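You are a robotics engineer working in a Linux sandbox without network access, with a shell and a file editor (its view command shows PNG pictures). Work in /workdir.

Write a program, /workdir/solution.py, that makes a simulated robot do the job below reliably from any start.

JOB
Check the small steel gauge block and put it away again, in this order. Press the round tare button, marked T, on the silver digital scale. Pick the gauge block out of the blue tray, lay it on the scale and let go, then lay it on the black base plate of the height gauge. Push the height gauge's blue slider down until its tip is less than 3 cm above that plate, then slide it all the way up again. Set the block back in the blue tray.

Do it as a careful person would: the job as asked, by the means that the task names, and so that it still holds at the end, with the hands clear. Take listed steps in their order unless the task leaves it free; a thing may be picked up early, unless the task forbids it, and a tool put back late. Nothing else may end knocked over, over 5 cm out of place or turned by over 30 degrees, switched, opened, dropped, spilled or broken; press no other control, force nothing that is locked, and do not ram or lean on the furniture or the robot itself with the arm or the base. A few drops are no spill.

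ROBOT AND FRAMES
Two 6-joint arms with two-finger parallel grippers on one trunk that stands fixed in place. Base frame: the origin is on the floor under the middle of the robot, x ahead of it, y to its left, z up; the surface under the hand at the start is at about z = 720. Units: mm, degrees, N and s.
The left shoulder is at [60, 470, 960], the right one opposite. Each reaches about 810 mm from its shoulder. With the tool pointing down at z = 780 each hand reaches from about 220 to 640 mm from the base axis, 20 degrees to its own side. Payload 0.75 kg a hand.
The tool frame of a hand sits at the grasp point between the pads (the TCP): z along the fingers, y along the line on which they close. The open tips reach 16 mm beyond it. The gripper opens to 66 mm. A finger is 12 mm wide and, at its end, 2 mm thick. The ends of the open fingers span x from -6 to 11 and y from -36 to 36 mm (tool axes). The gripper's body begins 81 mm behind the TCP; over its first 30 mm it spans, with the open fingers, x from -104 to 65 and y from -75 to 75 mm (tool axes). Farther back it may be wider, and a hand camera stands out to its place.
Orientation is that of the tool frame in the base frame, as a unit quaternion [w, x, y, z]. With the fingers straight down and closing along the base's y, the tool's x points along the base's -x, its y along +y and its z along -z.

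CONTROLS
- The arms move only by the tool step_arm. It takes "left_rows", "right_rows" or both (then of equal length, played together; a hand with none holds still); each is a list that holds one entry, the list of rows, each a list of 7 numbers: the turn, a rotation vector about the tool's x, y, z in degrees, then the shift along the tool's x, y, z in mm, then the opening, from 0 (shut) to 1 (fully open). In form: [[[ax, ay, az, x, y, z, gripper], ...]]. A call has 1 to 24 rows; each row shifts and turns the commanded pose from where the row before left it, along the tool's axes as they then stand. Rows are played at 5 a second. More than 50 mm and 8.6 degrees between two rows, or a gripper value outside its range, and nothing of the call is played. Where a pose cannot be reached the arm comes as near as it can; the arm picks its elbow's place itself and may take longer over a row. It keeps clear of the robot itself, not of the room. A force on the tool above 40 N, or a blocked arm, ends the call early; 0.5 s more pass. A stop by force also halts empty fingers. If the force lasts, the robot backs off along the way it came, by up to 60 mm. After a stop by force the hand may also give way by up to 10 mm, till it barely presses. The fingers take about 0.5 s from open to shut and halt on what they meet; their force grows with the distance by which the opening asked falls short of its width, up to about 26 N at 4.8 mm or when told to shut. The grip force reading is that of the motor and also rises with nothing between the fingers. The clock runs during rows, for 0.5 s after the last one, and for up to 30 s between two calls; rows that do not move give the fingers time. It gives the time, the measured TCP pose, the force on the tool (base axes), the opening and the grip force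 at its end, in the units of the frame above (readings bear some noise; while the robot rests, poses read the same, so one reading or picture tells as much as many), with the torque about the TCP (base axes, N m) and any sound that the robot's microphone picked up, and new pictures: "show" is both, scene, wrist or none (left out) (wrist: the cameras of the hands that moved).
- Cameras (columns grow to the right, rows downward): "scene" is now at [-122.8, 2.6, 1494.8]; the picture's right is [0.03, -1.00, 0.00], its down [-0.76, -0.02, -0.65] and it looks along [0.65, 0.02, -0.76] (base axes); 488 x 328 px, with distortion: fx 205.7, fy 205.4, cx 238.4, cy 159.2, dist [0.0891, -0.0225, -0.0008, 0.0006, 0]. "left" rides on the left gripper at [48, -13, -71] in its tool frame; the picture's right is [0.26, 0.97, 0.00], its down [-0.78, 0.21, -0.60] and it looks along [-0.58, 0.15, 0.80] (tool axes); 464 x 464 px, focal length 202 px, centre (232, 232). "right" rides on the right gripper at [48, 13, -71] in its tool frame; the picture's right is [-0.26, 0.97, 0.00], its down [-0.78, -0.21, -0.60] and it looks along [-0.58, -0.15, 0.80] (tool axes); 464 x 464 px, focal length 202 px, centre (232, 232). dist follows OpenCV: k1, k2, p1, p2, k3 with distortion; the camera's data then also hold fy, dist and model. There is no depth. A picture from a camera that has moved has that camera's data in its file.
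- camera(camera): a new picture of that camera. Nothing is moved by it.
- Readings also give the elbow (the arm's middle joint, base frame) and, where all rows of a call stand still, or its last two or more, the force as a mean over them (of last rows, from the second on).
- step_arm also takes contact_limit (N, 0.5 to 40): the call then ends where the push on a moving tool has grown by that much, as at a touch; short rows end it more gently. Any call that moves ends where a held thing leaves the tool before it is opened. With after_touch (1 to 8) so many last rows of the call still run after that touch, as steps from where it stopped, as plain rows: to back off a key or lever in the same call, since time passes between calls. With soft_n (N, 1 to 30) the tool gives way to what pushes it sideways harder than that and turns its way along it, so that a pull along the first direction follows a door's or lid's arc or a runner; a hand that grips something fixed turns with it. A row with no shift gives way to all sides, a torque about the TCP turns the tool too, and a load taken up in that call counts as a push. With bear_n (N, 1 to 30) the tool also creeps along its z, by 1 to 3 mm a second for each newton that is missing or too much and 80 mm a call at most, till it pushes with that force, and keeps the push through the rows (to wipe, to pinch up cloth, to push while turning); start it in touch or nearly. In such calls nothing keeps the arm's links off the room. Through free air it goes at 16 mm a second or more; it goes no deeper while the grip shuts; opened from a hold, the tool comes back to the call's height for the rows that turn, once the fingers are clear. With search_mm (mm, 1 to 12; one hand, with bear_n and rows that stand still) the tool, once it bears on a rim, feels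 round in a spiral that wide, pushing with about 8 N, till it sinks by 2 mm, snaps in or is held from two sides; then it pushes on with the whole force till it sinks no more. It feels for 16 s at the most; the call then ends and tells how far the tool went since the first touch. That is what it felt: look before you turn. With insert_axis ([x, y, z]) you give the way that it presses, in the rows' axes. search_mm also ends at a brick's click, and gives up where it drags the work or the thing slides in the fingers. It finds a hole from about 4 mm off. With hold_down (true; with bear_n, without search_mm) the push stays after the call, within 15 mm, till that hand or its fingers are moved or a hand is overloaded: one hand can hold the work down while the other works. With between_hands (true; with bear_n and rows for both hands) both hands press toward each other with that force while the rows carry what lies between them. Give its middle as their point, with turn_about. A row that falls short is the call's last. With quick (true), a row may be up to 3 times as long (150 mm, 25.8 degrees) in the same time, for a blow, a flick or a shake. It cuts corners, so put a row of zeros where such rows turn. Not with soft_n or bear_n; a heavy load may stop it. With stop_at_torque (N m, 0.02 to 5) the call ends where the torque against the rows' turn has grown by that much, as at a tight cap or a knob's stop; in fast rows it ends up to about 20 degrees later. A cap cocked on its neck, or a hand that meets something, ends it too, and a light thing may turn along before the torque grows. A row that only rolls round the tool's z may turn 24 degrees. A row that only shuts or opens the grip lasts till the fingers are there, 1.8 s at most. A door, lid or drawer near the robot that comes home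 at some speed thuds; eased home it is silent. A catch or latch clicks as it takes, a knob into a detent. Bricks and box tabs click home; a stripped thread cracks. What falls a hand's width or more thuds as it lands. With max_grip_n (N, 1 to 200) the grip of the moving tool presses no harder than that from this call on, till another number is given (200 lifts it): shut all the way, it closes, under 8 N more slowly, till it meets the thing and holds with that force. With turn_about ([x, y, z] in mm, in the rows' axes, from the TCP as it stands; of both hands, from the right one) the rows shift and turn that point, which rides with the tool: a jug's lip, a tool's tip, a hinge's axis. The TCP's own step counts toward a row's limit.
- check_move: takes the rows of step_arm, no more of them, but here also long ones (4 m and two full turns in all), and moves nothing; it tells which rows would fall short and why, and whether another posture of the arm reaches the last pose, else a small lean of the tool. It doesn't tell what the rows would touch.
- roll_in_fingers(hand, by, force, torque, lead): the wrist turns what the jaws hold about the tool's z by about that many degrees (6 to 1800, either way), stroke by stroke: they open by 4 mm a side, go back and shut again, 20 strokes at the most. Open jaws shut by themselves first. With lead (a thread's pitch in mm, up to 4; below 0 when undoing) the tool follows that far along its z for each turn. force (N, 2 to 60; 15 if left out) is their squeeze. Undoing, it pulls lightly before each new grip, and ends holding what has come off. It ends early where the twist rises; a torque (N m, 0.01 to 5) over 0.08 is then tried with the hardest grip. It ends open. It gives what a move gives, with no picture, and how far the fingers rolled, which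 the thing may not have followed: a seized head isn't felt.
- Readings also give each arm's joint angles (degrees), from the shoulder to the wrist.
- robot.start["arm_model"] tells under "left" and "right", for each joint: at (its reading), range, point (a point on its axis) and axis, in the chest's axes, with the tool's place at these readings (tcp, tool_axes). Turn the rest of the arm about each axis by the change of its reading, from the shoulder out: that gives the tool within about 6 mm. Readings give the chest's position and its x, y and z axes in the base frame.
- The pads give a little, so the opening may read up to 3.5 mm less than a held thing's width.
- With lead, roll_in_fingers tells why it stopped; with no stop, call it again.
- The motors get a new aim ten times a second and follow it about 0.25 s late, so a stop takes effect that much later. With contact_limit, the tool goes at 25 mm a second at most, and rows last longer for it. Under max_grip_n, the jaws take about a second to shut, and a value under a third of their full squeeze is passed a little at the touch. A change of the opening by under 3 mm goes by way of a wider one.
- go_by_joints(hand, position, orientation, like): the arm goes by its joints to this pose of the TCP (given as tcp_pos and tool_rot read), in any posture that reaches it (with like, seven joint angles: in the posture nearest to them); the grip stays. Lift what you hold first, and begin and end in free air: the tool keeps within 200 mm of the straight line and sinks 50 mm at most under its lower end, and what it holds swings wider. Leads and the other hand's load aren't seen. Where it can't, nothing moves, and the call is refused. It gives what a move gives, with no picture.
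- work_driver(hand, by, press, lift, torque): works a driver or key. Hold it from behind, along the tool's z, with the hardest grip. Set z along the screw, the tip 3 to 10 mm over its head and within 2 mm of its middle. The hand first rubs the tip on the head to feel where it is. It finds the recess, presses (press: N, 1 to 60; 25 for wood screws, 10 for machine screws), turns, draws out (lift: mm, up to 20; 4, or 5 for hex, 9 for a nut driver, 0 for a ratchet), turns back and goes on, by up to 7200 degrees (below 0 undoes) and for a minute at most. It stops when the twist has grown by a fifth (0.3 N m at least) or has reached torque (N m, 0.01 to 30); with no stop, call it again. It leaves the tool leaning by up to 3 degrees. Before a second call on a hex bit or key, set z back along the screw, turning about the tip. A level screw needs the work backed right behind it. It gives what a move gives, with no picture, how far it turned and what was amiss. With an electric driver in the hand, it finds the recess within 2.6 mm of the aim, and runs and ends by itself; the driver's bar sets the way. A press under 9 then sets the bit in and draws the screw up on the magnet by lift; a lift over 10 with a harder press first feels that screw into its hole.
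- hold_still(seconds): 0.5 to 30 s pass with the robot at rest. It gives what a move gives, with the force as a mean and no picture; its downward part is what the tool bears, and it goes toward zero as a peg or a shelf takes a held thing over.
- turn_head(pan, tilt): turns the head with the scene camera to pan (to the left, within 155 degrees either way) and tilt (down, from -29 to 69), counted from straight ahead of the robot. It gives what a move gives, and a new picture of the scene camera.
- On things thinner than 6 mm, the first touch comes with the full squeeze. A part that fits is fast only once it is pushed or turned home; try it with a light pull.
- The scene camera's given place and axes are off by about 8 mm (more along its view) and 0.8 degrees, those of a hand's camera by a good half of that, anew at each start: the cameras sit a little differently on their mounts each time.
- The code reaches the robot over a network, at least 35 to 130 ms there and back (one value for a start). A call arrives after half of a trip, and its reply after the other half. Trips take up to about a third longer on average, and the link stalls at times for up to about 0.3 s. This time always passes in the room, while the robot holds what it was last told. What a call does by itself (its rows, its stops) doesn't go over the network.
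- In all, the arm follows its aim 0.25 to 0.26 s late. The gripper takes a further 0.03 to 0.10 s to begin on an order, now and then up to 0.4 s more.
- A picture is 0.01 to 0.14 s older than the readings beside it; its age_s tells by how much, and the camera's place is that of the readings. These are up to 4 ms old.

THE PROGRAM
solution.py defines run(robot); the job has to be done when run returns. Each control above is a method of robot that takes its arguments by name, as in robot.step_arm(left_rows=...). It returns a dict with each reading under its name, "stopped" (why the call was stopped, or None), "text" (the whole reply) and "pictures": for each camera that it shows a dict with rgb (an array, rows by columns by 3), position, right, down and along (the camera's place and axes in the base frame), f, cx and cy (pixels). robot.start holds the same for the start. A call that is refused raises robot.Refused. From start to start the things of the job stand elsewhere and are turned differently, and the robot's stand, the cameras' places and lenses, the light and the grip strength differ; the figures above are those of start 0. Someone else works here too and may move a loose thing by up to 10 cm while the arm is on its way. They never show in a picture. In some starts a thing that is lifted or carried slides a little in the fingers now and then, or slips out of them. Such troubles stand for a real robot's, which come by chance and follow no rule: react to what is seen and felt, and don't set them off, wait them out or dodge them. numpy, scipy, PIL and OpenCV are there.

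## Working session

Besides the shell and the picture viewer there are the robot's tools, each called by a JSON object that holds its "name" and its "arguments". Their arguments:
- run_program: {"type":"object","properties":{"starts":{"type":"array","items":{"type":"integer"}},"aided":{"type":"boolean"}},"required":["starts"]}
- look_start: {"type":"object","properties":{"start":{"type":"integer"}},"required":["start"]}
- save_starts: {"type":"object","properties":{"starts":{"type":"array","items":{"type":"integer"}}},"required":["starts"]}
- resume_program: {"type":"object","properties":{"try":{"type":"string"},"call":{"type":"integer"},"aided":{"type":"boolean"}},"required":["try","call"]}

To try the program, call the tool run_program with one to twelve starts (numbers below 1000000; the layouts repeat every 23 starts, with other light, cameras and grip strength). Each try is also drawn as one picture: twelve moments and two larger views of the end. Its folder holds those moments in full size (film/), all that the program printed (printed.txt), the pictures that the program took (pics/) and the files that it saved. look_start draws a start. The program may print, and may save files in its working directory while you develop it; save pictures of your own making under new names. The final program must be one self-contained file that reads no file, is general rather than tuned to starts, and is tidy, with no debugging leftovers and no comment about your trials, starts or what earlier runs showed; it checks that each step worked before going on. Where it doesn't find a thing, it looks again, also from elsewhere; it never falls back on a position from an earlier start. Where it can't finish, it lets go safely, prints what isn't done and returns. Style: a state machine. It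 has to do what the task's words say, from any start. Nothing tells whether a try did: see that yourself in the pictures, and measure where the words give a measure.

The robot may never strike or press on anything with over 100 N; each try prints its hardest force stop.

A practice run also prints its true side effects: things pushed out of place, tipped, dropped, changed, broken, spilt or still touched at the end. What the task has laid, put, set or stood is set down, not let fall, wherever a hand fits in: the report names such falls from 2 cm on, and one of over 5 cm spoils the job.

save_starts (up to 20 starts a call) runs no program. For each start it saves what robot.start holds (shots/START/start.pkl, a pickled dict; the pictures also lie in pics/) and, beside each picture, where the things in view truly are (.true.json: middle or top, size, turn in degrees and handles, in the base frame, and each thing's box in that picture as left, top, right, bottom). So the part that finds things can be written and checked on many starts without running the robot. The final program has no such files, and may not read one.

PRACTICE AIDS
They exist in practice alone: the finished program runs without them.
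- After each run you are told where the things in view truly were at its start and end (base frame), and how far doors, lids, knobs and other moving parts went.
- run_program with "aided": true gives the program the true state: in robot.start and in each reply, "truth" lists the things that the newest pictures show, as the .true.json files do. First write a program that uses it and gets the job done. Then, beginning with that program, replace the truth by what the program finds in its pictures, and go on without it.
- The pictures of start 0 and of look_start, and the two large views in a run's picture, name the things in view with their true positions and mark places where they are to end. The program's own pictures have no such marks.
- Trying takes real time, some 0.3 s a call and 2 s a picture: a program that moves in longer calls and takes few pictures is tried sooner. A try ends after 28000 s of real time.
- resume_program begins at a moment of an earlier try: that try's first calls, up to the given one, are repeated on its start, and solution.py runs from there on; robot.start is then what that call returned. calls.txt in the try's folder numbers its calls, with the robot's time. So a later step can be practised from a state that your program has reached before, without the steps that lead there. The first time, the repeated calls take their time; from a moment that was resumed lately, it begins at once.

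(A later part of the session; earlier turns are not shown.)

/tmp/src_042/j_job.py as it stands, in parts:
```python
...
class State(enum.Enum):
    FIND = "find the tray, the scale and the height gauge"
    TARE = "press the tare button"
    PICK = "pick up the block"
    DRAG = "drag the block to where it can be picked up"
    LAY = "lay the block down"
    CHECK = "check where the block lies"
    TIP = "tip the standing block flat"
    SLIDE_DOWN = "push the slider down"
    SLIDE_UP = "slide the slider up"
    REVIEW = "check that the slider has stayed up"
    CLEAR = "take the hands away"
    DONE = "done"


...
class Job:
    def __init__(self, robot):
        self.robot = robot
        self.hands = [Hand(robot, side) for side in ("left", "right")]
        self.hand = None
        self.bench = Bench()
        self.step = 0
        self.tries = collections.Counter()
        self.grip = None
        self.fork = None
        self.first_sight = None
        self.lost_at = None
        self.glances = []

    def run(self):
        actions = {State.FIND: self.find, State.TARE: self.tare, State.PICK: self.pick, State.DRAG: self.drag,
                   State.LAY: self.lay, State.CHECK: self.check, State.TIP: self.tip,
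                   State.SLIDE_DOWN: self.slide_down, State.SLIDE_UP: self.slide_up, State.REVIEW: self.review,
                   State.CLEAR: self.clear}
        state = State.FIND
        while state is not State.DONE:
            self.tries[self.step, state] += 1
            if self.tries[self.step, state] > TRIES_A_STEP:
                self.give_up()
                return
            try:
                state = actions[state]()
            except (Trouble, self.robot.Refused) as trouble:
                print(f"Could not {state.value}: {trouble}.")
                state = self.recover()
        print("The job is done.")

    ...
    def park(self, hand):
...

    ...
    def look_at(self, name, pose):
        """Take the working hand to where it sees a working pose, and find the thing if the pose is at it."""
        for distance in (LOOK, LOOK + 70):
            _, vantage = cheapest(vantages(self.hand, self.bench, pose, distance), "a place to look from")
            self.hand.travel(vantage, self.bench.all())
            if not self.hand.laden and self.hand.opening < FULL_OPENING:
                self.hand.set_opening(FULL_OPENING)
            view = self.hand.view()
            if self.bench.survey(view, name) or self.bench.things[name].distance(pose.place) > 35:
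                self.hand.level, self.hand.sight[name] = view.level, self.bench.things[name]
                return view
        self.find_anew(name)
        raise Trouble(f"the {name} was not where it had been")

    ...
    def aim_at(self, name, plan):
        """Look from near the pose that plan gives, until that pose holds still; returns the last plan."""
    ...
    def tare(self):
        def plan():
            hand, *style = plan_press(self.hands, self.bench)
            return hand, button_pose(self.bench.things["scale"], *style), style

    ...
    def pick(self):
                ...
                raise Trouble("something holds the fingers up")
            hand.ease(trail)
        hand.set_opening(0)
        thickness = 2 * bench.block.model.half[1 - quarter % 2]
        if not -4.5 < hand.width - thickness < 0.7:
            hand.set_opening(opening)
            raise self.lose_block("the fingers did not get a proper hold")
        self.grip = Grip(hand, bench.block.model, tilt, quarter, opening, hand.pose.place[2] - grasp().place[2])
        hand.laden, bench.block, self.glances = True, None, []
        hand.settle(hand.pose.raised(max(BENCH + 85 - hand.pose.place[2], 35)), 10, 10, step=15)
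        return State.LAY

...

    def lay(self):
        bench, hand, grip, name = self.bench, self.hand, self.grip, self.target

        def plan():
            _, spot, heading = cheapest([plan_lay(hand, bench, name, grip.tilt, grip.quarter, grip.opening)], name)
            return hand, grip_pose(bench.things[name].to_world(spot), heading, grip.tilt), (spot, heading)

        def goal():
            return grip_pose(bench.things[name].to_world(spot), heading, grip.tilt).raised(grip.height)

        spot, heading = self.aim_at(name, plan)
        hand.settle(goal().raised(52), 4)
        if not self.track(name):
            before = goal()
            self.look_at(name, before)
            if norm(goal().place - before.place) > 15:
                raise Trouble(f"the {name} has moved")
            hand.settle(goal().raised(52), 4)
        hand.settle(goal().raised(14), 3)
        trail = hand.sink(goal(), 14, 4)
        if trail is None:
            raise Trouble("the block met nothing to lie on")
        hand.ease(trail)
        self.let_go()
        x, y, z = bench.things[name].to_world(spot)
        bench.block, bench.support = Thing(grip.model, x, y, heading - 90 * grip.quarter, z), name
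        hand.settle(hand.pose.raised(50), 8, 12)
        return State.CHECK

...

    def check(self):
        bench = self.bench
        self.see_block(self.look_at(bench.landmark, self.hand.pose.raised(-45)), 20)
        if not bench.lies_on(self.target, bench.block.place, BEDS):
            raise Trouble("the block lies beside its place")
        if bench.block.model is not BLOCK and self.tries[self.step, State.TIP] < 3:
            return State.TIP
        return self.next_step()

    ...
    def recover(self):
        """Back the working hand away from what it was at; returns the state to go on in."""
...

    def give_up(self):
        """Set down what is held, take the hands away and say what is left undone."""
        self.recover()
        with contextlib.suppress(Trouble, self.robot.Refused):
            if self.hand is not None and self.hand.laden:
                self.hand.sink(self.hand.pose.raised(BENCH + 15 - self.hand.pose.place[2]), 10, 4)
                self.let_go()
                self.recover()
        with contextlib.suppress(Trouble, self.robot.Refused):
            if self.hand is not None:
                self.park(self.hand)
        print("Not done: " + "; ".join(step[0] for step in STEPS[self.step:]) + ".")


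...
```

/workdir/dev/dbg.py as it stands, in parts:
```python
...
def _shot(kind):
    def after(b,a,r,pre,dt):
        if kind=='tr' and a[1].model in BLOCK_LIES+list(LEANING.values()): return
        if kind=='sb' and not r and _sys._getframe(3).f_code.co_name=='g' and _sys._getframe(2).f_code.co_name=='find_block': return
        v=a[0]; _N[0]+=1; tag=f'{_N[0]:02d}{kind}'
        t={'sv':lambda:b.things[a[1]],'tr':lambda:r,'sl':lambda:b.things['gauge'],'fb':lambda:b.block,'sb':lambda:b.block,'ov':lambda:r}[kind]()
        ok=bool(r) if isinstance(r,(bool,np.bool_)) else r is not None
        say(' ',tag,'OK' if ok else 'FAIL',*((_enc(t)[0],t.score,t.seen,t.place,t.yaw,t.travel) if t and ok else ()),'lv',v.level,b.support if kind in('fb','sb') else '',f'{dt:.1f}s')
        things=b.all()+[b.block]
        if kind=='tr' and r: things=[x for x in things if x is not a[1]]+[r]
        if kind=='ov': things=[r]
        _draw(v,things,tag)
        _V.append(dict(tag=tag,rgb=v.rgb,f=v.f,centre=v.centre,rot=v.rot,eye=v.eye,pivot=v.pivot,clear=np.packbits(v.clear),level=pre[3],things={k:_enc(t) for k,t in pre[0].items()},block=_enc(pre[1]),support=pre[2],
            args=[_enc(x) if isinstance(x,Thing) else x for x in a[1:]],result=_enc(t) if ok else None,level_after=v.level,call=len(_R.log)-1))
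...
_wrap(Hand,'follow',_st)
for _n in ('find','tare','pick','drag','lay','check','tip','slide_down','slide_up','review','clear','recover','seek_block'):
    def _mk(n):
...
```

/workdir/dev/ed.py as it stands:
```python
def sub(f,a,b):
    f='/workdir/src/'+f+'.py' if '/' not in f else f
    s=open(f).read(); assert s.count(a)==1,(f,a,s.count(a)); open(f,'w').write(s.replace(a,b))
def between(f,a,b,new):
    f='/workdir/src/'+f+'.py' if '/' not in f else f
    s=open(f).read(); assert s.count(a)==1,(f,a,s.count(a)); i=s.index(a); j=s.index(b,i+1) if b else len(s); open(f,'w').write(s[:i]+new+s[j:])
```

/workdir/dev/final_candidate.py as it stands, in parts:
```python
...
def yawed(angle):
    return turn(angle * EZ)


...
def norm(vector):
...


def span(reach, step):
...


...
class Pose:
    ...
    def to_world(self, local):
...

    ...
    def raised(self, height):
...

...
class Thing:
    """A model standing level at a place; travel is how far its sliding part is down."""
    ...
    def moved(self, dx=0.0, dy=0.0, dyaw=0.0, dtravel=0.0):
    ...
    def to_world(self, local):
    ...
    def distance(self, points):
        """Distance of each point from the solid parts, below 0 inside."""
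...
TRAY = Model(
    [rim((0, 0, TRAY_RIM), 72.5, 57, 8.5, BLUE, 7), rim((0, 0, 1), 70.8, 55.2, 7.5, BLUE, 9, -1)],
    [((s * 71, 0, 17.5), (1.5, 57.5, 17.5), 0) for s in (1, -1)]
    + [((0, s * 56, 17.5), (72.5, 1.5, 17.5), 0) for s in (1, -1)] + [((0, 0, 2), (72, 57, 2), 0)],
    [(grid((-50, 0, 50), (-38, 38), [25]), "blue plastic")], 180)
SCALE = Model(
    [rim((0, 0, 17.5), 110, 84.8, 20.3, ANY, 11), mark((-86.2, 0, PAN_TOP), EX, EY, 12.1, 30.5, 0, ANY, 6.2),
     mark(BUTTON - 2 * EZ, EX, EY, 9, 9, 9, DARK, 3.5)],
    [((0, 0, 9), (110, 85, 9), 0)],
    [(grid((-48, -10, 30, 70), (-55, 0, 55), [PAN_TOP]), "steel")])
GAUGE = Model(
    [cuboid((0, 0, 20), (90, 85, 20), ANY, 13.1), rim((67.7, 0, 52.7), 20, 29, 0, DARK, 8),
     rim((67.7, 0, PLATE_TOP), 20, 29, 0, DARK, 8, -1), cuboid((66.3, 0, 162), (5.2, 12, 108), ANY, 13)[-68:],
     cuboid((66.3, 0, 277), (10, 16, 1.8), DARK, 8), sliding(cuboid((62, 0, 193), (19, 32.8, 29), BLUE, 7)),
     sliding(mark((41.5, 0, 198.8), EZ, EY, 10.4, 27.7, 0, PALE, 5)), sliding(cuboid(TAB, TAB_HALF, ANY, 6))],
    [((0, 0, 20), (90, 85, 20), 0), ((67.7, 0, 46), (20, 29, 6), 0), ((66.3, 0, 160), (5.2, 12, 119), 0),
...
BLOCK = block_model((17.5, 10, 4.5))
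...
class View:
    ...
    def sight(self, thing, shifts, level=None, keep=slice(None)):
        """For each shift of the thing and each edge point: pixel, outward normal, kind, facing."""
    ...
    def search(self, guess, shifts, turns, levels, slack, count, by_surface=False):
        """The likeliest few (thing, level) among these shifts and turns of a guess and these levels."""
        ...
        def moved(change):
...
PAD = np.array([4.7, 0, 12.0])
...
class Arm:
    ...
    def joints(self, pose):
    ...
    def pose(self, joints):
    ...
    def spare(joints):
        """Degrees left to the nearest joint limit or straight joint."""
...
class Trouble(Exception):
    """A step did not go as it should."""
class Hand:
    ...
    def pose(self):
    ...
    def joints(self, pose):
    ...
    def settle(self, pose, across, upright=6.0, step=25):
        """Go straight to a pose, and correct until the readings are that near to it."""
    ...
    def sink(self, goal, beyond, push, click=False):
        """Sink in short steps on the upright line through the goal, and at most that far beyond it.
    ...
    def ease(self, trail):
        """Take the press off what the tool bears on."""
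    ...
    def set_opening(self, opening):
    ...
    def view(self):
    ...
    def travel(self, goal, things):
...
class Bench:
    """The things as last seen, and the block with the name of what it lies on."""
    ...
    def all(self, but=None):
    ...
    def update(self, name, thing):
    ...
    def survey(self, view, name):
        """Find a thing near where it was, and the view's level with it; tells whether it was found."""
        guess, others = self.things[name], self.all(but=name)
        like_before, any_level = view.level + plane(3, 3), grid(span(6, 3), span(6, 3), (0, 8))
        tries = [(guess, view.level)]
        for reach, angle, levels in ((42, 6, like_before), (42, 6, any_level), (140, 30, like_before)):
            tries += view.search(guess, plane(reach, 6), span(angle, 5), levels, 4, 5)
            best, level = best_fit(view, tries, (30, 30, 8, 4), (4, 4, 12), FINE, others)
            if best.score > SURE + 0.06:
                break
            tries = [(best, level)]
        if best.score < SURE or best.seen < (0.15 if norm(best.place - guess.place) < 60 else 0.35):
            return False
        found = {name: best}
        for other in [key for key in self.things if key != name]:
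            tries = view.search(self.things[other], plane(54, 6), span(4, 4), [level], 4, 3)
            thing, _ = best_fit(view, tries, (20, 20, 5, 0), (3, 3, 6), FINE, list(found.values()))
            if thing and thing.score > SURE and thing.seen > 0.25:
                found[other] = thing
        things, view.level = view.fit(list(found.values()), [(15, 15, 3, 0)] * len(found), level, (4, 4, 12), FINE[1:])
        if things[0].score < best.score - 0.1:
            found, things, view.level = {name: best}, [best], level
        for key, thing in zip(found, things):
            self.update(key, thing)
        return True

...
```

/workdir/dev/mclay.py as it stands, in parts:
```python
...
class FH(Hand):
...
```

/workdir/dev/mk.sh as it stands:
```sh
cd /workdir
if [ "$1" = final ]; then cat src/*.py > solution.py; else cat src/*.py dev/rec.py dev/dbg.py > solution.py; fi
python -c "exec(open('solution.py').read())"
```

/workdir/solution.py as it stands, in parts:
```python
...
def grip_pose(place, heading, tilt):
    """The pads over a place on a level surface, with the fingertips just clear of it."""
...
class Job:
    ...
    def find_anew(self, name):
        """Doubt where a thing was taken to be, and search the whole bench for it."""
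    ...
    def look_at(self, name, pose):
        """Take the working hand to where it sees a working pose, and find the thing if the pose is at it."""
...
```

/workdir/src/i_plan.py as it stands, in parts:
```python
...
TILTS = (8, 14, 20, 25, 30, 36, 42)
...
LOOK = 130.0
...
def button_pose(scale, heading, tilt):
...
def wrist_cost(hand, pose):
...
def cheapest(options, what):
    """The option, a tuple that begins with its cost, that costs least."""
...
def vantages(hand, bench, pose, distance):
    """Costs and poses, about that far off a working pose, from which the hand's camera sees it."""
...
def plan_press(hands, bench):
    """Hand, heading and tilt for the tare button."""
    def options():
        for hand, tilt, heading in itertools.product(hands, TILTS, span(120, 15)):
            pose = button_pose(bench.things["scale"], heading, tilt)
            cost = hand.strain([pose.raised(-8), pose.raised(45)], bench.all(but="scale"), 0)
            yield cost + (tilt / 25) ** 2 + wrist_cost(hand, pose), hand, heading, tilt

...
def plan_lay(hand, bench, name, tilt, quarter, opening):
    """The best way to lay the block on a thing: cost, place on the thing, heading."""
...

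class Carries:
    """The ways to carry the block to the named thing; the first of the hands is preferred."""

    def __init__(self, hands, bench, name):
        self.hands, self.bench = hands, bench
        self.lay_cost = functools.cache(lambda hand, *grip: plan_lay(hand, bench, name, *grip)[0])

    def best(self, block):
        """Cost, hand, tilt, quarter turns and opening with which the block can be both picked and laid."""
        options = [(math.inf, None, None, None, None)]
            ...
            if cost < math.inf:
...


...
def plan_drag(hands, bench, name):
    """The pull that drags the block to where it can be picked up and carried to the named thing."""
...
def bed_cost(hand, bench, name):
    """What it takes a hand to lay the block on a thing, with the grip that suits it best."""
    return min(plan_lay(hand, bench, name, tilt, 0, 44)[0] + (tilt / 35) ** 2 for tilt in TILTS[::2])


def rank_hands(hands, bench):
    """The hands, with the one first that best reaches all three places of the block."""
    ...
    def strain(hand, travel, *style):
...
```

```bash
cd /workdir; python - <<'EOF'
import sys; sys.path.insert(0,'dev')
from ed import *
# reach margin
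sub('i_plan','''class Carries:''','''def lay_cost(hand, bench, name, *grip):
    """What it takes to lay the block on a thing; more if that would be out of reach only a little farther off."""
    thing, farther = bench.things[name], copy.copy(bench)
    away = (thing.place - hand.arm.shoulder)[:2]
    farther.things = {**bench.things, name: thing.moved(*25 * away / norm(away))}
    cost = plan_lay(hand, bench, name, *grip)[0]
    return cost + 2.5 * (cost < math.inf and plan_lay(hand, farther, name, *grip)[0] == math.inf)


class Carries:''')
sub('i_plan','functools.cache(lambda hand, *grip: plan_lay(hand, bench, name, *grip)[0])','functools.cache(lambda hand, *grip: lay_cost(hand, bench, name, *grip))')
sub('i_plan','min(plan_lay(hand, bench, name, tilt, 0, 44)[0] + (tilt','min(lay_cost(hand, bench, name, tilt, 0, 44) + (tilt')
# put back
sub('j_job','''    CHECK = "check''','''    PUT_BACK = "put the block back where it was picked up"
    CHECK = "check''')
between('j_job','''                   State.LAY: self.lay, State.CHECK''','''        state = State.FIND''','''                   State.LAY: self.lay, State.PUT_BACK: self.put_back, State.CHECK: self.check, State.TIP: self.tip,
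                   State.SLIDE_DOWN: self.slide_down, State.SLIDE_UP: self.slide_up, State.REVIEW: self.review,
                   State.CLEAR: self.clear}
''')
sub('j_job','''        self.grip = None
''','''        self.grip = None
        self.picked_at = None
''')
sub('j_job','''        hand.laden, bench.block, self.glances = True, None, []
''','''        self.picked_at = hand.pose, hand.level
        hand.laden, bench.block, self.glances = True, None, []
''')
sub('j_job','''        def plan():
            _, spot, heading = cheapest([plan_lay(hand, bench, name, grip.tilt, grip.quarter, grip.opening)], name)
''','''        def best_way():
            return plan_lay(hand, bench, name, grip.tilt, grip.quarter, grip.opening)

        def plan():
            _, spot, heading = cheapest([best_way()], f"the {name}")
''')
sub('j_job','''        spot, heading = self.aim_at(name, plan)
''','''        if best_way()[0] == math.inf:
            return State.PUT_BACK
        spot, heading = self.aim_at(name, plan)
''')
between('j_job','''        hand.settle(goal().raised(14), 3)''','''    def check(self):''','''        self.set_down(goal())
        x, y, z = bench.things[name].to_world(spot)
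        bench.block, bench.support = Thing(grip.model, x, y, heading - 90 * grip.quarter, z), name
        return State.CHECK

    def put_back(self):
        pose, self.hand.level = self.picked_at
        self.hand.travel(pose.raised(45), self.bench.all())
        self.hand.settle(pose.raised(45), 3)
        self.set_down(pose)
        return State.PICK

''')
sub('j_job','''    def lay(self):''','''    def set_down(self, goal):
        """Lower the block from over a pose until it rests on something; only then let go, and rise."""
        hand = self.hand
        hand.settle(goal.raised(14), 3)
        trail = hand.sink(goal, 14, 4)
        if trail is None:
            raise Trouble("the block met nothing to lie on")
        hand.ease(trail)
        hand.laden, self.lost_at = False, goal.to_world(PAD)
        hand.set_opening(self.grip.opening)
        hand.settle(hand.pose.raised(50), 8, 12)

    def lay(self):''')
between('j_job','''    def give_up(self):''','''        print("Not done''','''    def give_up(self):
        """Put back what is held, take the hands away and say what is left undone."""
        for _ in range(3 if self.hand else 0):
            self.recover()
            with contextlib.suppress(Trouble, self.robot.Refused):
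                if self.hand.laden:
                    self.put_back()
                self.park(self.hand)
                break
''')
# each hand remembers all that it saw
sub('j_job','''            if self.bench.survey(view, name) or self.bench.things[name].distance(pose.place) > 35:
                self.hand.level, self.hand.sight[name] = view.level, self.bench.things[name]
''','''            found = self.bench.survey(view, name)
            if found or self.bench.things[name].distance(pose.place) > 35:
                self.hand.level = view.level
                self.hand.sight.update(found)
''')
sub('h_bench','''"""Find a thing near where it was, and the view's level with it; tells whether it was found."""''',
'''"""Find a thing near where it was, then the others and the view's level; returns those found, by name."""''')
sub('h_bench','''else 0.35):
            return False''','''else 0.35):
            return {}''')
sub('h_bench','''            self.update(key, thing)
        return True''','''            self.update(key, thing)
        return dict(zip(found, things))''')
sub('/workdir/dev/dbg.py',"isinstance(r,(bool,np.bool_))","isinstance(r,(bool,np.bool_,dict))")
sub('/workdir/dev/dbg.py',"'lay','check'","'lay','put_back','check'")
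EOF
sh dev/mk.sh; awk 'length>120' src/*.py; grep -n "let_go" src/*.py dev/x_*.py; sed -n '/def set_down/,/def check/p' src/j_job.py; sed -n '/def recover/,$p' src/j_job.py; cat dev/x_fail.py
```

```text
dev/x_lean.py:13:    j.let_go(); say('  LEAN',spot,twist); j.lost_at=goal().to_world(PAD)*(1,1,0)+BENCH*EZ
    def set_down(self, goal):
        """Lower the block from over a pose until it rests on something; only then let go, and rise."""
        hand = self.hand
        hand.settle(goal.raised(14), 3)
        trail = hand.sink(goal, 14, 4)
        if trail is None:
            raise Trouble("the block met nothing to lie on")
        hand.ease(trail)
        hand.laden, self.lost_at = False, goal.to_world(PAD)
        hand.set_opening(self.grip.opening)
        hand.settle(hand.pose.raised(50), 8, 12)

    def lay(self):
        bench, hand, grip, name = self.bench, self.hand, self.grip, self.target

        def best_way():
            return plan_lay(hand, bench, name, grip.tilt, grip.quarter, grip.opening)

        def plan():
            _, spot, heading = cheapest([best_way()], f"the {name}")
            return hand, grip_pose(bench.things[name].to_world(spot), heading, grip.tilt), (spot, heading)

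        def goal():
            return grip_pose(bench.things[name].to_world(spot), heading, grip.tilt).raised(grip.height)

        if best_way()[0] == math.inf:
            return State.PUT_BACK
        spot, heading = self.aim_at(name, plan)
        hand.settle(goal().raised(52), 4)
        if not self.track(name):
            before = goal()
            self.look_at(name, before)
            if norm(goal().place - before.place) > 15:
                raise Trouble(f"the {name} has moved")
            hand.settle(goal().raised(52), 4)
        self.set_down(goal())
        x, y, z = bench.things[name].to_world(spot)
        bench.block, bench.support = Thing(grip.model, x, y, heading - 90 * grip.quarter, z), name
        return State.CHECK

    def put_back(self):
        pose, self.hand.level = self.picked_at
        self.hand.travel(pose.raised(45), self.bench.all())
        self.hand.settle(pose.raised(45), 3)
        self.set_down(pose)
        return State.PICK

    def check(self):
    def recover(self):
        """Back the working hand away from what it was at; returns the state to go on in."""
        hand = self.hand
        if hand is not None:
            hand.mishaps.append(hand.pose)
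            if hand.laden and hand.width < 5:
                hand.laden, self.lost_at = False, hand.pose.to_world(PAD) * (1, 1, 0) + BENCH * EZ
            with contextlib.suppress(Trouble, self.robot.Refused):
                if self.fork:
                    self.leave_slider()
                elif hand.pose.place[2] < BENCH + 100:
                    hand.settle(hand.pose.raised(BENCH + 100 - hand.pose.place[2]), 10, 12)
            self.fork = None
        return State.LAY if hand is not None and hand.laden else STEPS[self.step][1]

    def give_up(self):
        """Put back what is held, take the hands away and say what is left undone."""
        for _ in range(3 if self.hand else 0):
            self.recover()
            with contextlib.suppress(Trouble, self.robot.Refused):
                if self.hand.laden:
                    self.put_back()
                self.park(self.hand)
                break
        print("Not done: " + "; ".join(step[0] for step in STEPS[self.step:]) + ".")


def run(robot):
    Job(robot).run()
_n=collections.Counter()
def _fail(key,n=3):
    _n[key]+=1
    if _n[key]<=n: raise Trouble('forced')
_tr=Job.track
def _t(self,name):
    r=_tr(self,name)
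    if self.step in(1,3): _fail(('t',self.step))
    return r
Job.track=_t
_ci=Job.close_in
def _c(self,pose,heights):
    _ci(self,pose,heights[:1])
    if self.step in(2,6): _fail(('c',self.step))
    _ci(self,pose,heights[1:])
Job.close_in=_c
_fs=Job.fork_slider
def _f2(self):
    r=_fs(self); _fail(('f',self.step)); return r
Job.fork_slider=_f2
```

```bash
cd /workdir; grep -n "level +=\|level\[.*\] *[+-]\?= \|level -=" src/*.py; sed -i 's/j.let_go()/j.hand.laden=False; j.hand.set_opening(j.grip.opening)/' dev/x_lean.py; cat > dev/x_back.py <<'EOF'
_lay=Job.lay
def _lay2(j):
    n=j.tries[j.step,State.LAY]
    if n==1:
        _,spot,heading=plan_lay(j.hand,j.bench,j.target,j.grip.tilt,j.grip.quarter,j.grip.opening)
        j.look_at(j.target,grip_pose(j.bench.things[j.target].to_world(spot),heading,j.grip.tilt))
        return State.PUT_BACK
    if j.step==6:
        if n==2: j.find_anew(j.target)
        raise Trouble('forced')
    return _lay(j)
Job.lay=_lay2
EOF
cat src/*.py dev/rec.py dev/dbg.py dev/x_back.py > solution.py; python -c "exec(open('solution.py').read())"
```

```text
(no output)
```

{"name": "run_program", "arguments": {"starts": [246,10,2]}}

```text
start 246: the program ran to its end; ended at 416 s after 274 calls; force stops 0; side effects: none; picture: runs/045_start246/film.png
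truly, at the start (base frame, mm): digital scale tare button middle [250.0, -151.0, 739.0], slid to -0.0 (shut 0.0, open 2.0); gauge block middle [392.0, 39.0, 728.0], turned -135.0 degrees; digital scale pan top [363.0, -186.0, 738.0], turned -135.0 degrees; height gauge plate top [582.0, -9.0, 760.0], turned -135.0 degrees; gauge slider middle [641.0, -73.0, 908.0], slid to 1.5 (shut 0.0, open 90.0); parts tray top [392.0, 39.0, 724.0], turned -45.0 degrees; digital scale middle [350.0, -173.0, 729.0], turned -135.0 degrees; parts tray middle [392.0, 39.0, 737.0], turned -45.0 degrees; aluminium blank middle [403.0, -375.0, 732.0], turned -132.0 degrees
truly, at the end (base frame, mm): gauge block middle [482.0, 62.0, 730.0], turned 15.0 degrees; digital scale pan top [363.0, -186.0, 738.0], turned -135.0 degrees; height gauge plate top [582.0, -9.0, 760.0], turned -135.0 degrees; gauge slider middle [641.0, -73.0, 909.0], slid to 0.0 (shut 0.0, open 90.0); parts tray top [390.0, 39.0, 724.0], turned -46.0 degrees; milled part middle [322.0, -541.0, 732.0], turned -139.0 degrees; aluminium blank middle [403.0, -375.0, 732.0], turned -132.0 degrees; milled part middle [664.0, 713.0, 946.0], turned -135.0 degrees
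truly, parts that move: digital scale tare button slides from 0 (shut) to 2 (open) mm: -0 at the start, -0 to 2 on the way, -0 at the end; gauge slider slides from 0 (shut) to 90 (open) mm: 1.5 at the start, -0 to 75.4 on the way, 0 at the end
Could not pick up the block: the block slipped out of the fingers.
Could not lay the block down: the block slipped out of the fingers.
Could not lay the block down: forced.
Could not lay the block down: forced.
Could not lay the block down: forced.
Could not lay the block down: forced.
Could not lay the block down: forced.
Could not lay the block down: forced.
Could not lay the block down: forced.
Could not lay the block down: forced.
Could not lay the block down: forced.
Not done: set the block back in the tray; check that the slider has stayed up; take the hands away.

start 10: the program ran to its end; ended at 374 s after 246 calls; force stops 0; side effects: none; picture: runs/045_start10/film.png
truly, at the start (base frame, mm): digital scale tare button middle [443.0, 170.0, 739.0], slid to -0.0 (shut 0.0, open 2.0); gauge block middle [253.0, 313.0, 728.0], turned -45.0 degrees; digital scale pan top [478.0, 283.0, 738.0], turned -45.0 degrees; height gauge plate top [301.0, 502.0, 760.0], turned -45.0 degrees; gauge slider middle [365.0, 561.0, 908.0], slid to 1.5 (shut 0.0, open 90.0); parts tray top [253.0, 313.0, 724.0], turned 45.0 degrees; height gauge middle [320.0, 521.0, 858.0], turned -45.0 degrees; parts tray middle [253.0, 313.0, 737.0], turned 45.0 degrees
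truly, at the end (base frame, mm): gauge block middle [254.0, 521.0, 764.0], turned 43.0 degrees; digital scale pan top [478.0, 283.0, 738.0], turned -45.0 degrees; height gauge plate top [301.0, 502.0, 760.0], turned -45.0 degrees; gauge slider middle [365.0, 561.0, 909.0], slid to 0.2 (shut 0.0, open 90.0); parts tray top [253.0, 312.0, 724.0], turned 45.0 degrees; height gauge middle [320.0, 521.0, 858.0], turned -45.0 degrees; parts tray middle [253.0, 312.0, 737.0], turned 45.0 degrees; chip brush middle [525.0, 500.0, 728.0], turned -39.0 degrees
truly, parts that move: digital scale tare button slides from 0 (shut) to 2 (open) mm: -0 at the start, -0 to 2 on the way, -0 at the end; gauge slider slides from 0 (shut) to 90 (open) mm: 1.5 at the start, -0 to 74.8 on the way, 0.2 at the end
Could not pick up the block: the block has moved.
Could not lay the block down: forced.
Could not lay the block down: forced.
Could not lay the block down: forced.
Could not lay the block down: forced.
Could not lay the block down: forced.
Could not lay the block down: forced.
Could not lay the block down: forced.
Could not lay the block down: forced.
Could not lay the block down: forced.
Not done: set the block back in the tray; check that the slider has stayed up; take the hands away.

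start 2: the program ran to its end; ended at 379 s after 271 calls; force stops 0; side effects: none; picture: runs/045_start2/film.png
truly, at the start (base frame, mm): digital scale tare button middle [450.0, -35.0, 739.0], slid to -0.0 (shut 0.0, open 2.0); gauge block middle [416.0, 200.0, 728.0], turned -90.0 degrees; digital scale pan top [554.0, 20.0, 738.0], turned -90.0 degrees; height gauge plate top [584.0, 300.0, 760.0], turned -90.0 degrees; gauge slider middle [671.0, 297.0, 908.0], slid to 1.5 (shut 0.0, open 90.0); parts tray top [416.0, 200.0, 724.0], turned 0.0 degrees; digital scale middle [536.0, 20.0, 729.0], turned -90.0 degrees; parts tray middle [416.0, 200.0, 737.0], turned 0.0 degrees
truly, at the end (base frame, mm): digital scale tare button middle [450.0, -35.0, 739.0], slid to -0.0 (shut 0.0, open 2.0); gauge block middle [586.0, 299.0, 764.0], turned -66.0 degrees; digital scale pan top [554.0, 20.0, 738.0], turned -90.0 degrees; height gauge plate top [584.0, 300.0, 760.0], turned -90.0 degrees; gauge slider middle [671.0, 297.0, 908.0], slid to 1.1 (shut 0.0, open 90.0); parts tray top [416.0, 200.0, 724.0], turned 0.0 degrees
truly, parts that move: digital scale tare button slides from 0 (shut) to 2 (open) mm: -0 at the start, -0 to 2 on the way, -0 at the end; gauge slider slides from 0 (shut) to 90 (open) mm: 1.5 at the start, -0 to 79.6 on the way, 1.1 at the end
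Could not pick up the block: the block has moved.
Could not lay the block down: forced.
Could not lay the block down: forced.
Could not lay the block down: forced.
Could not lay the block down: forced.
Could not lay the block down: forced.
Could not lay the block down: forced.
Could not lay the block down: forced.
Could not lay the block down: forced.
Could not lay the block down: forced.
Not done: set the block back in the tray; check that the slider has stayed up; take the hands away.
```

```bash
cd /workdir; python dev/sum.py 045 | sed 's/|lay !!forced!! //g'; grep -v '^   #' runs/045_start246/trace.txt | awk '/== pick 6/{f=1} f' | grep -v "forced\|== recover\|== lay" | cut -c1-120 | tail -32; sh dev/mk.sh
```

```text
045_start2 379s |find |tare s-1 |pick |seek s-0n |put_back s+0 |pick |seek s+1n |lay s+2 |check |pick s-2n |put_back s-0 |pick |seek !!the block has moved!! |pick s-0n |lay s+2 |check |DN |UP |pick s-1n |put_back s+2 |pick |seek s-2n |put_back s+1
045_start10 374s |find |tare s-0 |pick |seek s+0n |put_back s+0 |pick |seek s+0n |lay s-1 |check |pick !!the block has moved!! |pick s+0n |put_back s-0 |pick |seek s+0n |lay s+1 |check |DN |UP |pick s+0n |put_back s+4 |pick |seek s-0n 60ov.44 |put_back s+2
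045_start246 416s |find |tare s-0 |pick |seek s-3n |put_back s+0 |pick |seek s-0n |lay s+2 |check |pick s-2n !!the block slipped out of the fingers!! |pick |seek s-1n |put_back s+0 |pick |seek s+1n |lay s+4 |check |DN |UP |pick s-0n |pick |seek 58sbL1.25 60sbL1.27 62fbL1.68 63fbL1.53 64fbL1.5 s-0n |put_back s+2
== pick 6 call 223
  carry 2.83 left 30 3 59.0
  53sv OK gauge 0.62 0.59 [604.8, -23.5, 720.0] -44.21 -0.78 lv [-1.7, -1.7, 12.3]  0.2s
  54fb OK 0 0.67 0.63 [561.1, 20.0, 760.0] -311.23 0.0 lv [-1.5, -1.5, 8.2] gauge 0.1s
  55fb OK 0 0.63 0.63 [560.7, 17.5, 760.0] -311.75 0.0 lv [-1.4, -1.4, 6.1] gauge 0.1s
  56fb OK 0 0.66 0.63 [561.1, 16.5, 760.0] -312.97 0.0 lv [-1.4, -1.4, 5.8] gauge 0.1s
  sink None miss [-1.3, 1.2, -0.0]
== pick 6 call 238
== seek_block 6 call 238
  57sv OK tray 0.66 0.31 [394.3, 47.0, 720.0] -45.38 0.0 lv [-3.6, -2.9, -0.5]  0.3s
  58sb OK 1 0.25 0.75 [484.4, 68.6, 720.0] 88.06 0.0 lv [-3.6, -2.9, -0.5] None 3.9s
  59sv OK tray 0.65 0.55 [385.7, 40.8, 720.0] -46.84 0.0 lv [-2.0, -3.5, 4.1]  0.3s
  60sb OK 1 0.27 0.74 [477.5, 61.7, 720.0] 85.27 0.0 lv [-2.0, -3.5, 4.1] None 0.9s
  carry 6.12 left 30 2 23.0
  61sv OK tray 0.66 0.57 [385.4, 41.1, 720.0] -46.96 0.0 lv [-2.1, -3.5, 3.4]  0.2s
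  62fb OK 1 0.68 0.72 [477.0, 60.9, 720.0] 85.49 0.0 lv [-2.1, -3.4, 3.9] None 0.1s
  63fb OK 1 0.53 0.75 [478.8, 61.9, 720.0] 85.03 0.0 lv [-2.0, -3.4, 4.7] None 0.1s
  64fb OK 1 0.5 0.75 [478.4, 60.3, 720.0] 86.1 0.0 lv [-2.0, -3.4, 4.9] None 2.4s
  sink None miss [-1.9, 0.2, -0.3]
  65ov OK tray 0.56 0.77 [394.3, 36.2, 720.0] -46.52 0.0 lv [0.0, 0.0, 0.0]  0.7s
== put_back 6 call 261
  sink 6.1 miss [2.8, -1.3, 1.7]
```

```bash
cd /workdir; rm -rf /tmp/src_045; cp -r src /tmp/src_045; cat > dev/mcfeas.py <<'EOF'
from mclay import *
import sys
L={0:(398,150,0),1:(300,85,0),2:(416,200,0),5:(464,-181,-45),6:(400,321,0),7:(300,48,0),8:(350,79,0),10:(253,313,45),13:(350,329,0),14:(387,34,-45),16:(392,39,-45),20:(290,200,0)}
rng=np.random.default_rng(int(sys.argv[1]))
def bench(l,sd,sy):
    x,y,yaw=L[l]; B=Bench(); d=rng.normal(0,sd,2); dy=rng.normal(0,sy)
    for k,m,v in(('tray',TRAY,(0,0,0)),('scale',SCALE,(120,-180,0)),('gauge',GAUGE,(195,100,0))):
        p=np.array([x,y,0])+yawed(yaw)@v
        B.things[k]=Thing(m,*(p[:2]+d+rng.normal(0,sd/3,2)),yaw+dy)
    return B
def hands():
    return [FH(s,[*rng.normal(0,3,2),rng.normal(2,6)]) for s in('left','right')]
N=int(sys.argv[2])
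for l in L:
    bad=collections.Counter()
    for i in range(N):
        B=bench(l,16,4); H=rank_hands(hands(),B)
        for n,f in(('press',plan_press),('fork',plan_fork)):
            try: f(H,B)
            except Trouble: bad[n]+=1
        t=B.things['tray']; B.block=Thing(BLOCK,*t.place[:2],t.yaw,724); B.support='tray'
        for name in('scale','gauge','tray'):
            c,h,tilt,q,op=Carries(H,B,name).best(B.block)
            if h is None:
                try:
                    _,_,sh=plan_drag(H,B,name); B.block=B.block.moved(*sh[:2]); bad['drag>'+name]+=1
                    c,h,tilt,q,op=Carries(H,B,name).best(B.block)
                except Trouble: bad['STUCK>'+name]+=1; break
            B.things[name]=B.things[name].moved(*rng.normal(0,10,2),rng.normal(0,3)); h.level=h.level+[*rng.normal(0,1,2),0]
            c,spot,hd=plan_lay(h,B,name,tilt,q,op)
            if spot is None:
                bad['back>'+name]+=1
                c,h,tilt,q,op=Carries(H,B,name).best(B.block)
                if h is None: bad['thendrag>'+name]+=1; break
                c,spot,hd=plan_lay(h,B,name,tilt,q,op)
            p=B.things[name].to_world(spot)+[*rng.normal(0,3,2),0]; B.block=Thing(BLOCK,*p[:2],hd-90*q,p[2]); B.support=name
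    print(l,dict(bad),flush=True)
EOF
cd dev; (OMP_NUM_THREADS=1 timeout 560 python mcfeas.py 1 14 > /tmp/f1.txt 2>&1 &) ; OMP_NUM_THREADS=1 timeout 560 python mcfeas.py 2 14 > /tmp/f2.txt 2>&1; sleep 8; paste /tmp/f1.txt /tmp/f2.txt
```

```text
0 {}	0 {}
1 {}	1 {}
2 {}	2 {}
5 {}	5 {}
6 {}	6 {}
```

```bash
cd /workdir/dev; sed -i 's/^for l in L:/for l in map(int,sys.argv[3:]):/' mcfeas.py; (OMP_NUM_THREADS=1 python mcfeas.py 1 30 14 7 10 > /tmp/f1.txt 2>&1 &  OMP_NUM_THREADS=1 python mcfeas.py 2 30 16 8 13 > /tmp/f2.txt 2>&1; wait); cat /tmp/f1.txt /tmp/f2.txt
```

```text
Still running in the background as job /tmp/bash_jobs.1000/b0d3f3c52a80 (pid 3723).
```

```bash
cat /tmp/bash_jobs.1000/b0d3f3c52a80/stdout
```

```text
14 {'press': 4}
7 {}
10 {}
16 {'press': 3}
8 {}
13 {}
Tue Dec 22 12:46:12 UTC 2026
```

```bash
cd /workdir/dev; cat > mcpress.py <<'EOF'
from mclay import *
import re
E=[]
for d in sorted(glob.glob('/workdir/runs/0[234]*')):
    s=int(d.split('start')[-1])
    if s%23 not in(14,16) or not os.path.exists(d+'/trace.txt'): continue
    T=open(d+'/trace.txt').read(); t=np.array((345,-178) if s%23==14 else (350,-173))
    m=re.search(r'ov OK scale \S+ \S+ (\[.*?\]) (\S+)',T); p=re.search(r'plan_press (.*) \S+s',T); v=re.search(r'sv OK scale \S+ \S+ (\[.*?\]) (\S+) \S+ lv (\[.*?\])',T)
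    if m and p and v and s not in E: E.append(s); print(s,(np.array(eval(m[1]))[:2]-t).round(),m[2],p[1],'|',(np.array(eval(v[1]))[:2]-t).round(),v[2],v[3])
def B14(dx,dy=0):
    B=Bench()
    for k,m,v in(('tray',TRAY,(0,0,0)),('scale',SCALE,(120,-180,0)),('gauge',GAUGE,(195,100,0))):
        p=np.array([387+dx,34+dy,0])+yawed(-45)@v; B.things[k]=Thing(m,*p[:2],-45)
    return B
for dx in(10,0,-5,-10,-15,-20,-25,-30):
    try: r=plan_press([FH(s,[0,0,0]) for s in('left','right')],B14(dx)); print(dx,r[0].side,r[1:])
    except Trouble: print(dx,'none')
EOF
python mcpress.py
```

```text
83 [-14.  -6.] -45.61 left -120.0 42 | [8. 1.] -42.23 [1.2, -1.6, -4.5]
85 [-9. 14.] -44.79 left -120.0 42 | [-9.  0.] -47.55 [-2.3, -2.6, 1.5]
106 [-7.  6.] -45.21 left -120.0 42 | [ 7. -0.] -42.54 [0.9, -1.7, -5.0]
108 [22. 16.] -44.48 right 30.0 8 | [12. -1.] -40.34 [4.8, 2.1, 4.6]
129 [7. 6.] -44.57 right 120.0 30 | [5. 0.] -46.16 [-1.4, -3.9, -4.1]
131 [ 4. 14.] -45.66 right 120.0 25 | [-5.  1.] -39.16 [3.6, 0.6, 9.9]
152 [-6. -8.] -45.16 right 120.0 42 | [10.  2.] -46.75 [-2.9, -3.3, -9.5]
154 [1. 5.] -45.82 right 120.0 30 | [-5.  3.] -38.1 [4.0, -0.8, 6.5]
14 [  2. -16.] -44.72 right 120.0 36 | [8. 2.] -46.55 [-2.7, -3.4, -6.9]
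175 [ 1. -4.] -45.37 right 120.0 36 | [8. 1.] -46.13 [-1.8, -4.0, -8.5]
177 [16.  6.] -45.7 right 0.0 8 | [13.  0.] -40.23 [4.7, 2.5, 2.9]
246 [-1. -2.] -46.01 right 120.0 30 | [-8.  3.] -37.99 [3.9, -0.4, 7.0]
10 right (np.float64(120.0), 25)
0 right (np.float64(120.0), 36)
-5 left (np.float64(-120.0), 42)
-10 left (np.float64(-120.0), 42)
-15 left (np.float64(-120.0), 42)
-20 none
-25 none
-30 none
```

```bash
cd /workdir/dev; cat > mcpress2.py <<'EOF'
from mclay import *
def B14(dx,dy=0):
    B=Bench()
    for k,m,v in(('tray',TRAY,(0,0,0)),('scale',SCALE,(120,-180,0)),('gauge',GAUGE,(195,100,0))):
        p=np.array([387+dx,34+dy,0])+yawed(-45)@v; B.things[k]=Thing(m,*p[:2],-45)
    return B
for dx in(0,-10,-20,-30,-40):
    B=B14(dx); o=[]
    for s,tilt,hd in itertools.product(('left','right'),(*TILTS,50),span(180,15)):
        h=FH(s,[0,0,0]); p=button_pose(B.things['scale'],hd,tilt)
        c=h.strain([p.raised(-8),p.raised(45)],B.all(but='scale'),0)
        if c<math.inf: o.append((round(float(c+(tilt/25)**2+wrist_cost(h,p)),1),s[0],int(hd),tilt,'sp%.0f'%min(h.arm.spare(h.joints(q)) for q in (p.raised(-8),p.raised(45))),'v' if any(v[0]<math.inf for v in vantages(h,B,p,LOOK)) else 'NOV'))
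    print(dx,len(o),sorted(o)[:5])
EOF
python mcpress2.py
```

```text
0 67 [(1.1, 'r', 165, 8, 'sp26', 'v'), (1.3, 'r', -180, 8, 'sp29', 'v'), (1.3, 'r', 180, 8, 'sp29', 'v'), (1.4, 'r', 165, 14, 'sp31', 'v'), (1.6, 'r', -180, 14, 'sp32', 'v')]
-10 58 [(1.3, 'r', -180, 8, 'sp28', 'v'), (1.3, 'r', 180, 8, 'sp28', 'v'), (1.5, 'r', 165, 14, 'sp30', 'v'), (1.6, 'r', -180, 14, 'sp33', 'v'), (1.6, 'r', 180, 14, 'sp33', 'v')]
-20 48 [(1.4, 'r', -180, 8, 'sp27', 'v'), (1.4, 'r', 180, 8, 'sp27', 'v'), (1.6, 'r', -180, 14, 'sp33', 'v'), (1.6, 'r', 180, 14, 'sp33', 'v'), (1.9, 'r', 165, 20, 'sp33', 'v')]
-30 40 [(1.7, 'r', -180, 14, 'sp32', 'v'), (1.7, 'r', 180, 14, 'sp32', 'v'), (2.0, 'r', -180, 20, 'sp29', 'v'), (2.0, 'r', 180, 20, 'sp29', 'v'), (2.4, 'r', 165, 25, 'sp32', 'v')]
-40 33 [(2.1, 'r', -180, 20, 'sp29', 'v'), (2.1, 'r', 180, 20, 'sp29', 'v'), (2.5, 'r', -180, 25, 'sp26', 'v'), (2.5, 'r', 180, 25, 'sp26', 'v'), (3.0, 'r', -180, 30, 'sp23', 'v')]
```

```bash
cd /workdir; python - <<'EOF'
import sys; sys.path.insert(0,'dev')
from ed import *
sub('i_plan','itertools.product(hands, TILTS, span(120, 15))','itertools.product(hands, TILTS, span(180, 15))')
EOF
cd dev; python - <<'EOF'
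import sys; sys.argv=['x','1','0']
exec(open('mcfeas.py').read())
for l in L:
    r=plan_press([FH(s,[0,0,0]) for s in('left','right')],bench(l,0,0)); print(l,r[0].side,*r[1:],end=' | ')
n=0
for i in range(150):
    try: plan_press(hands(),bench(14,16,4))
    except Trouble: n+=1
print('\nfails',n)
EOF
cd ..; sh dev/mk.sh
```

```text
0 right 45.0 8 | 1 right 45.0 8 | 2 right 45.0 8 | 5 right -45.0 8 | 6 left -45.0 8 | 7 right 45.0 8 | 8 right 45.0 8 | 10 left -45.0 8 | 13 left -45.0 8 | 14 right 165.0 8 | 16 right 165.0 8 | 20 right 60.0 8 | 
fails 0
```

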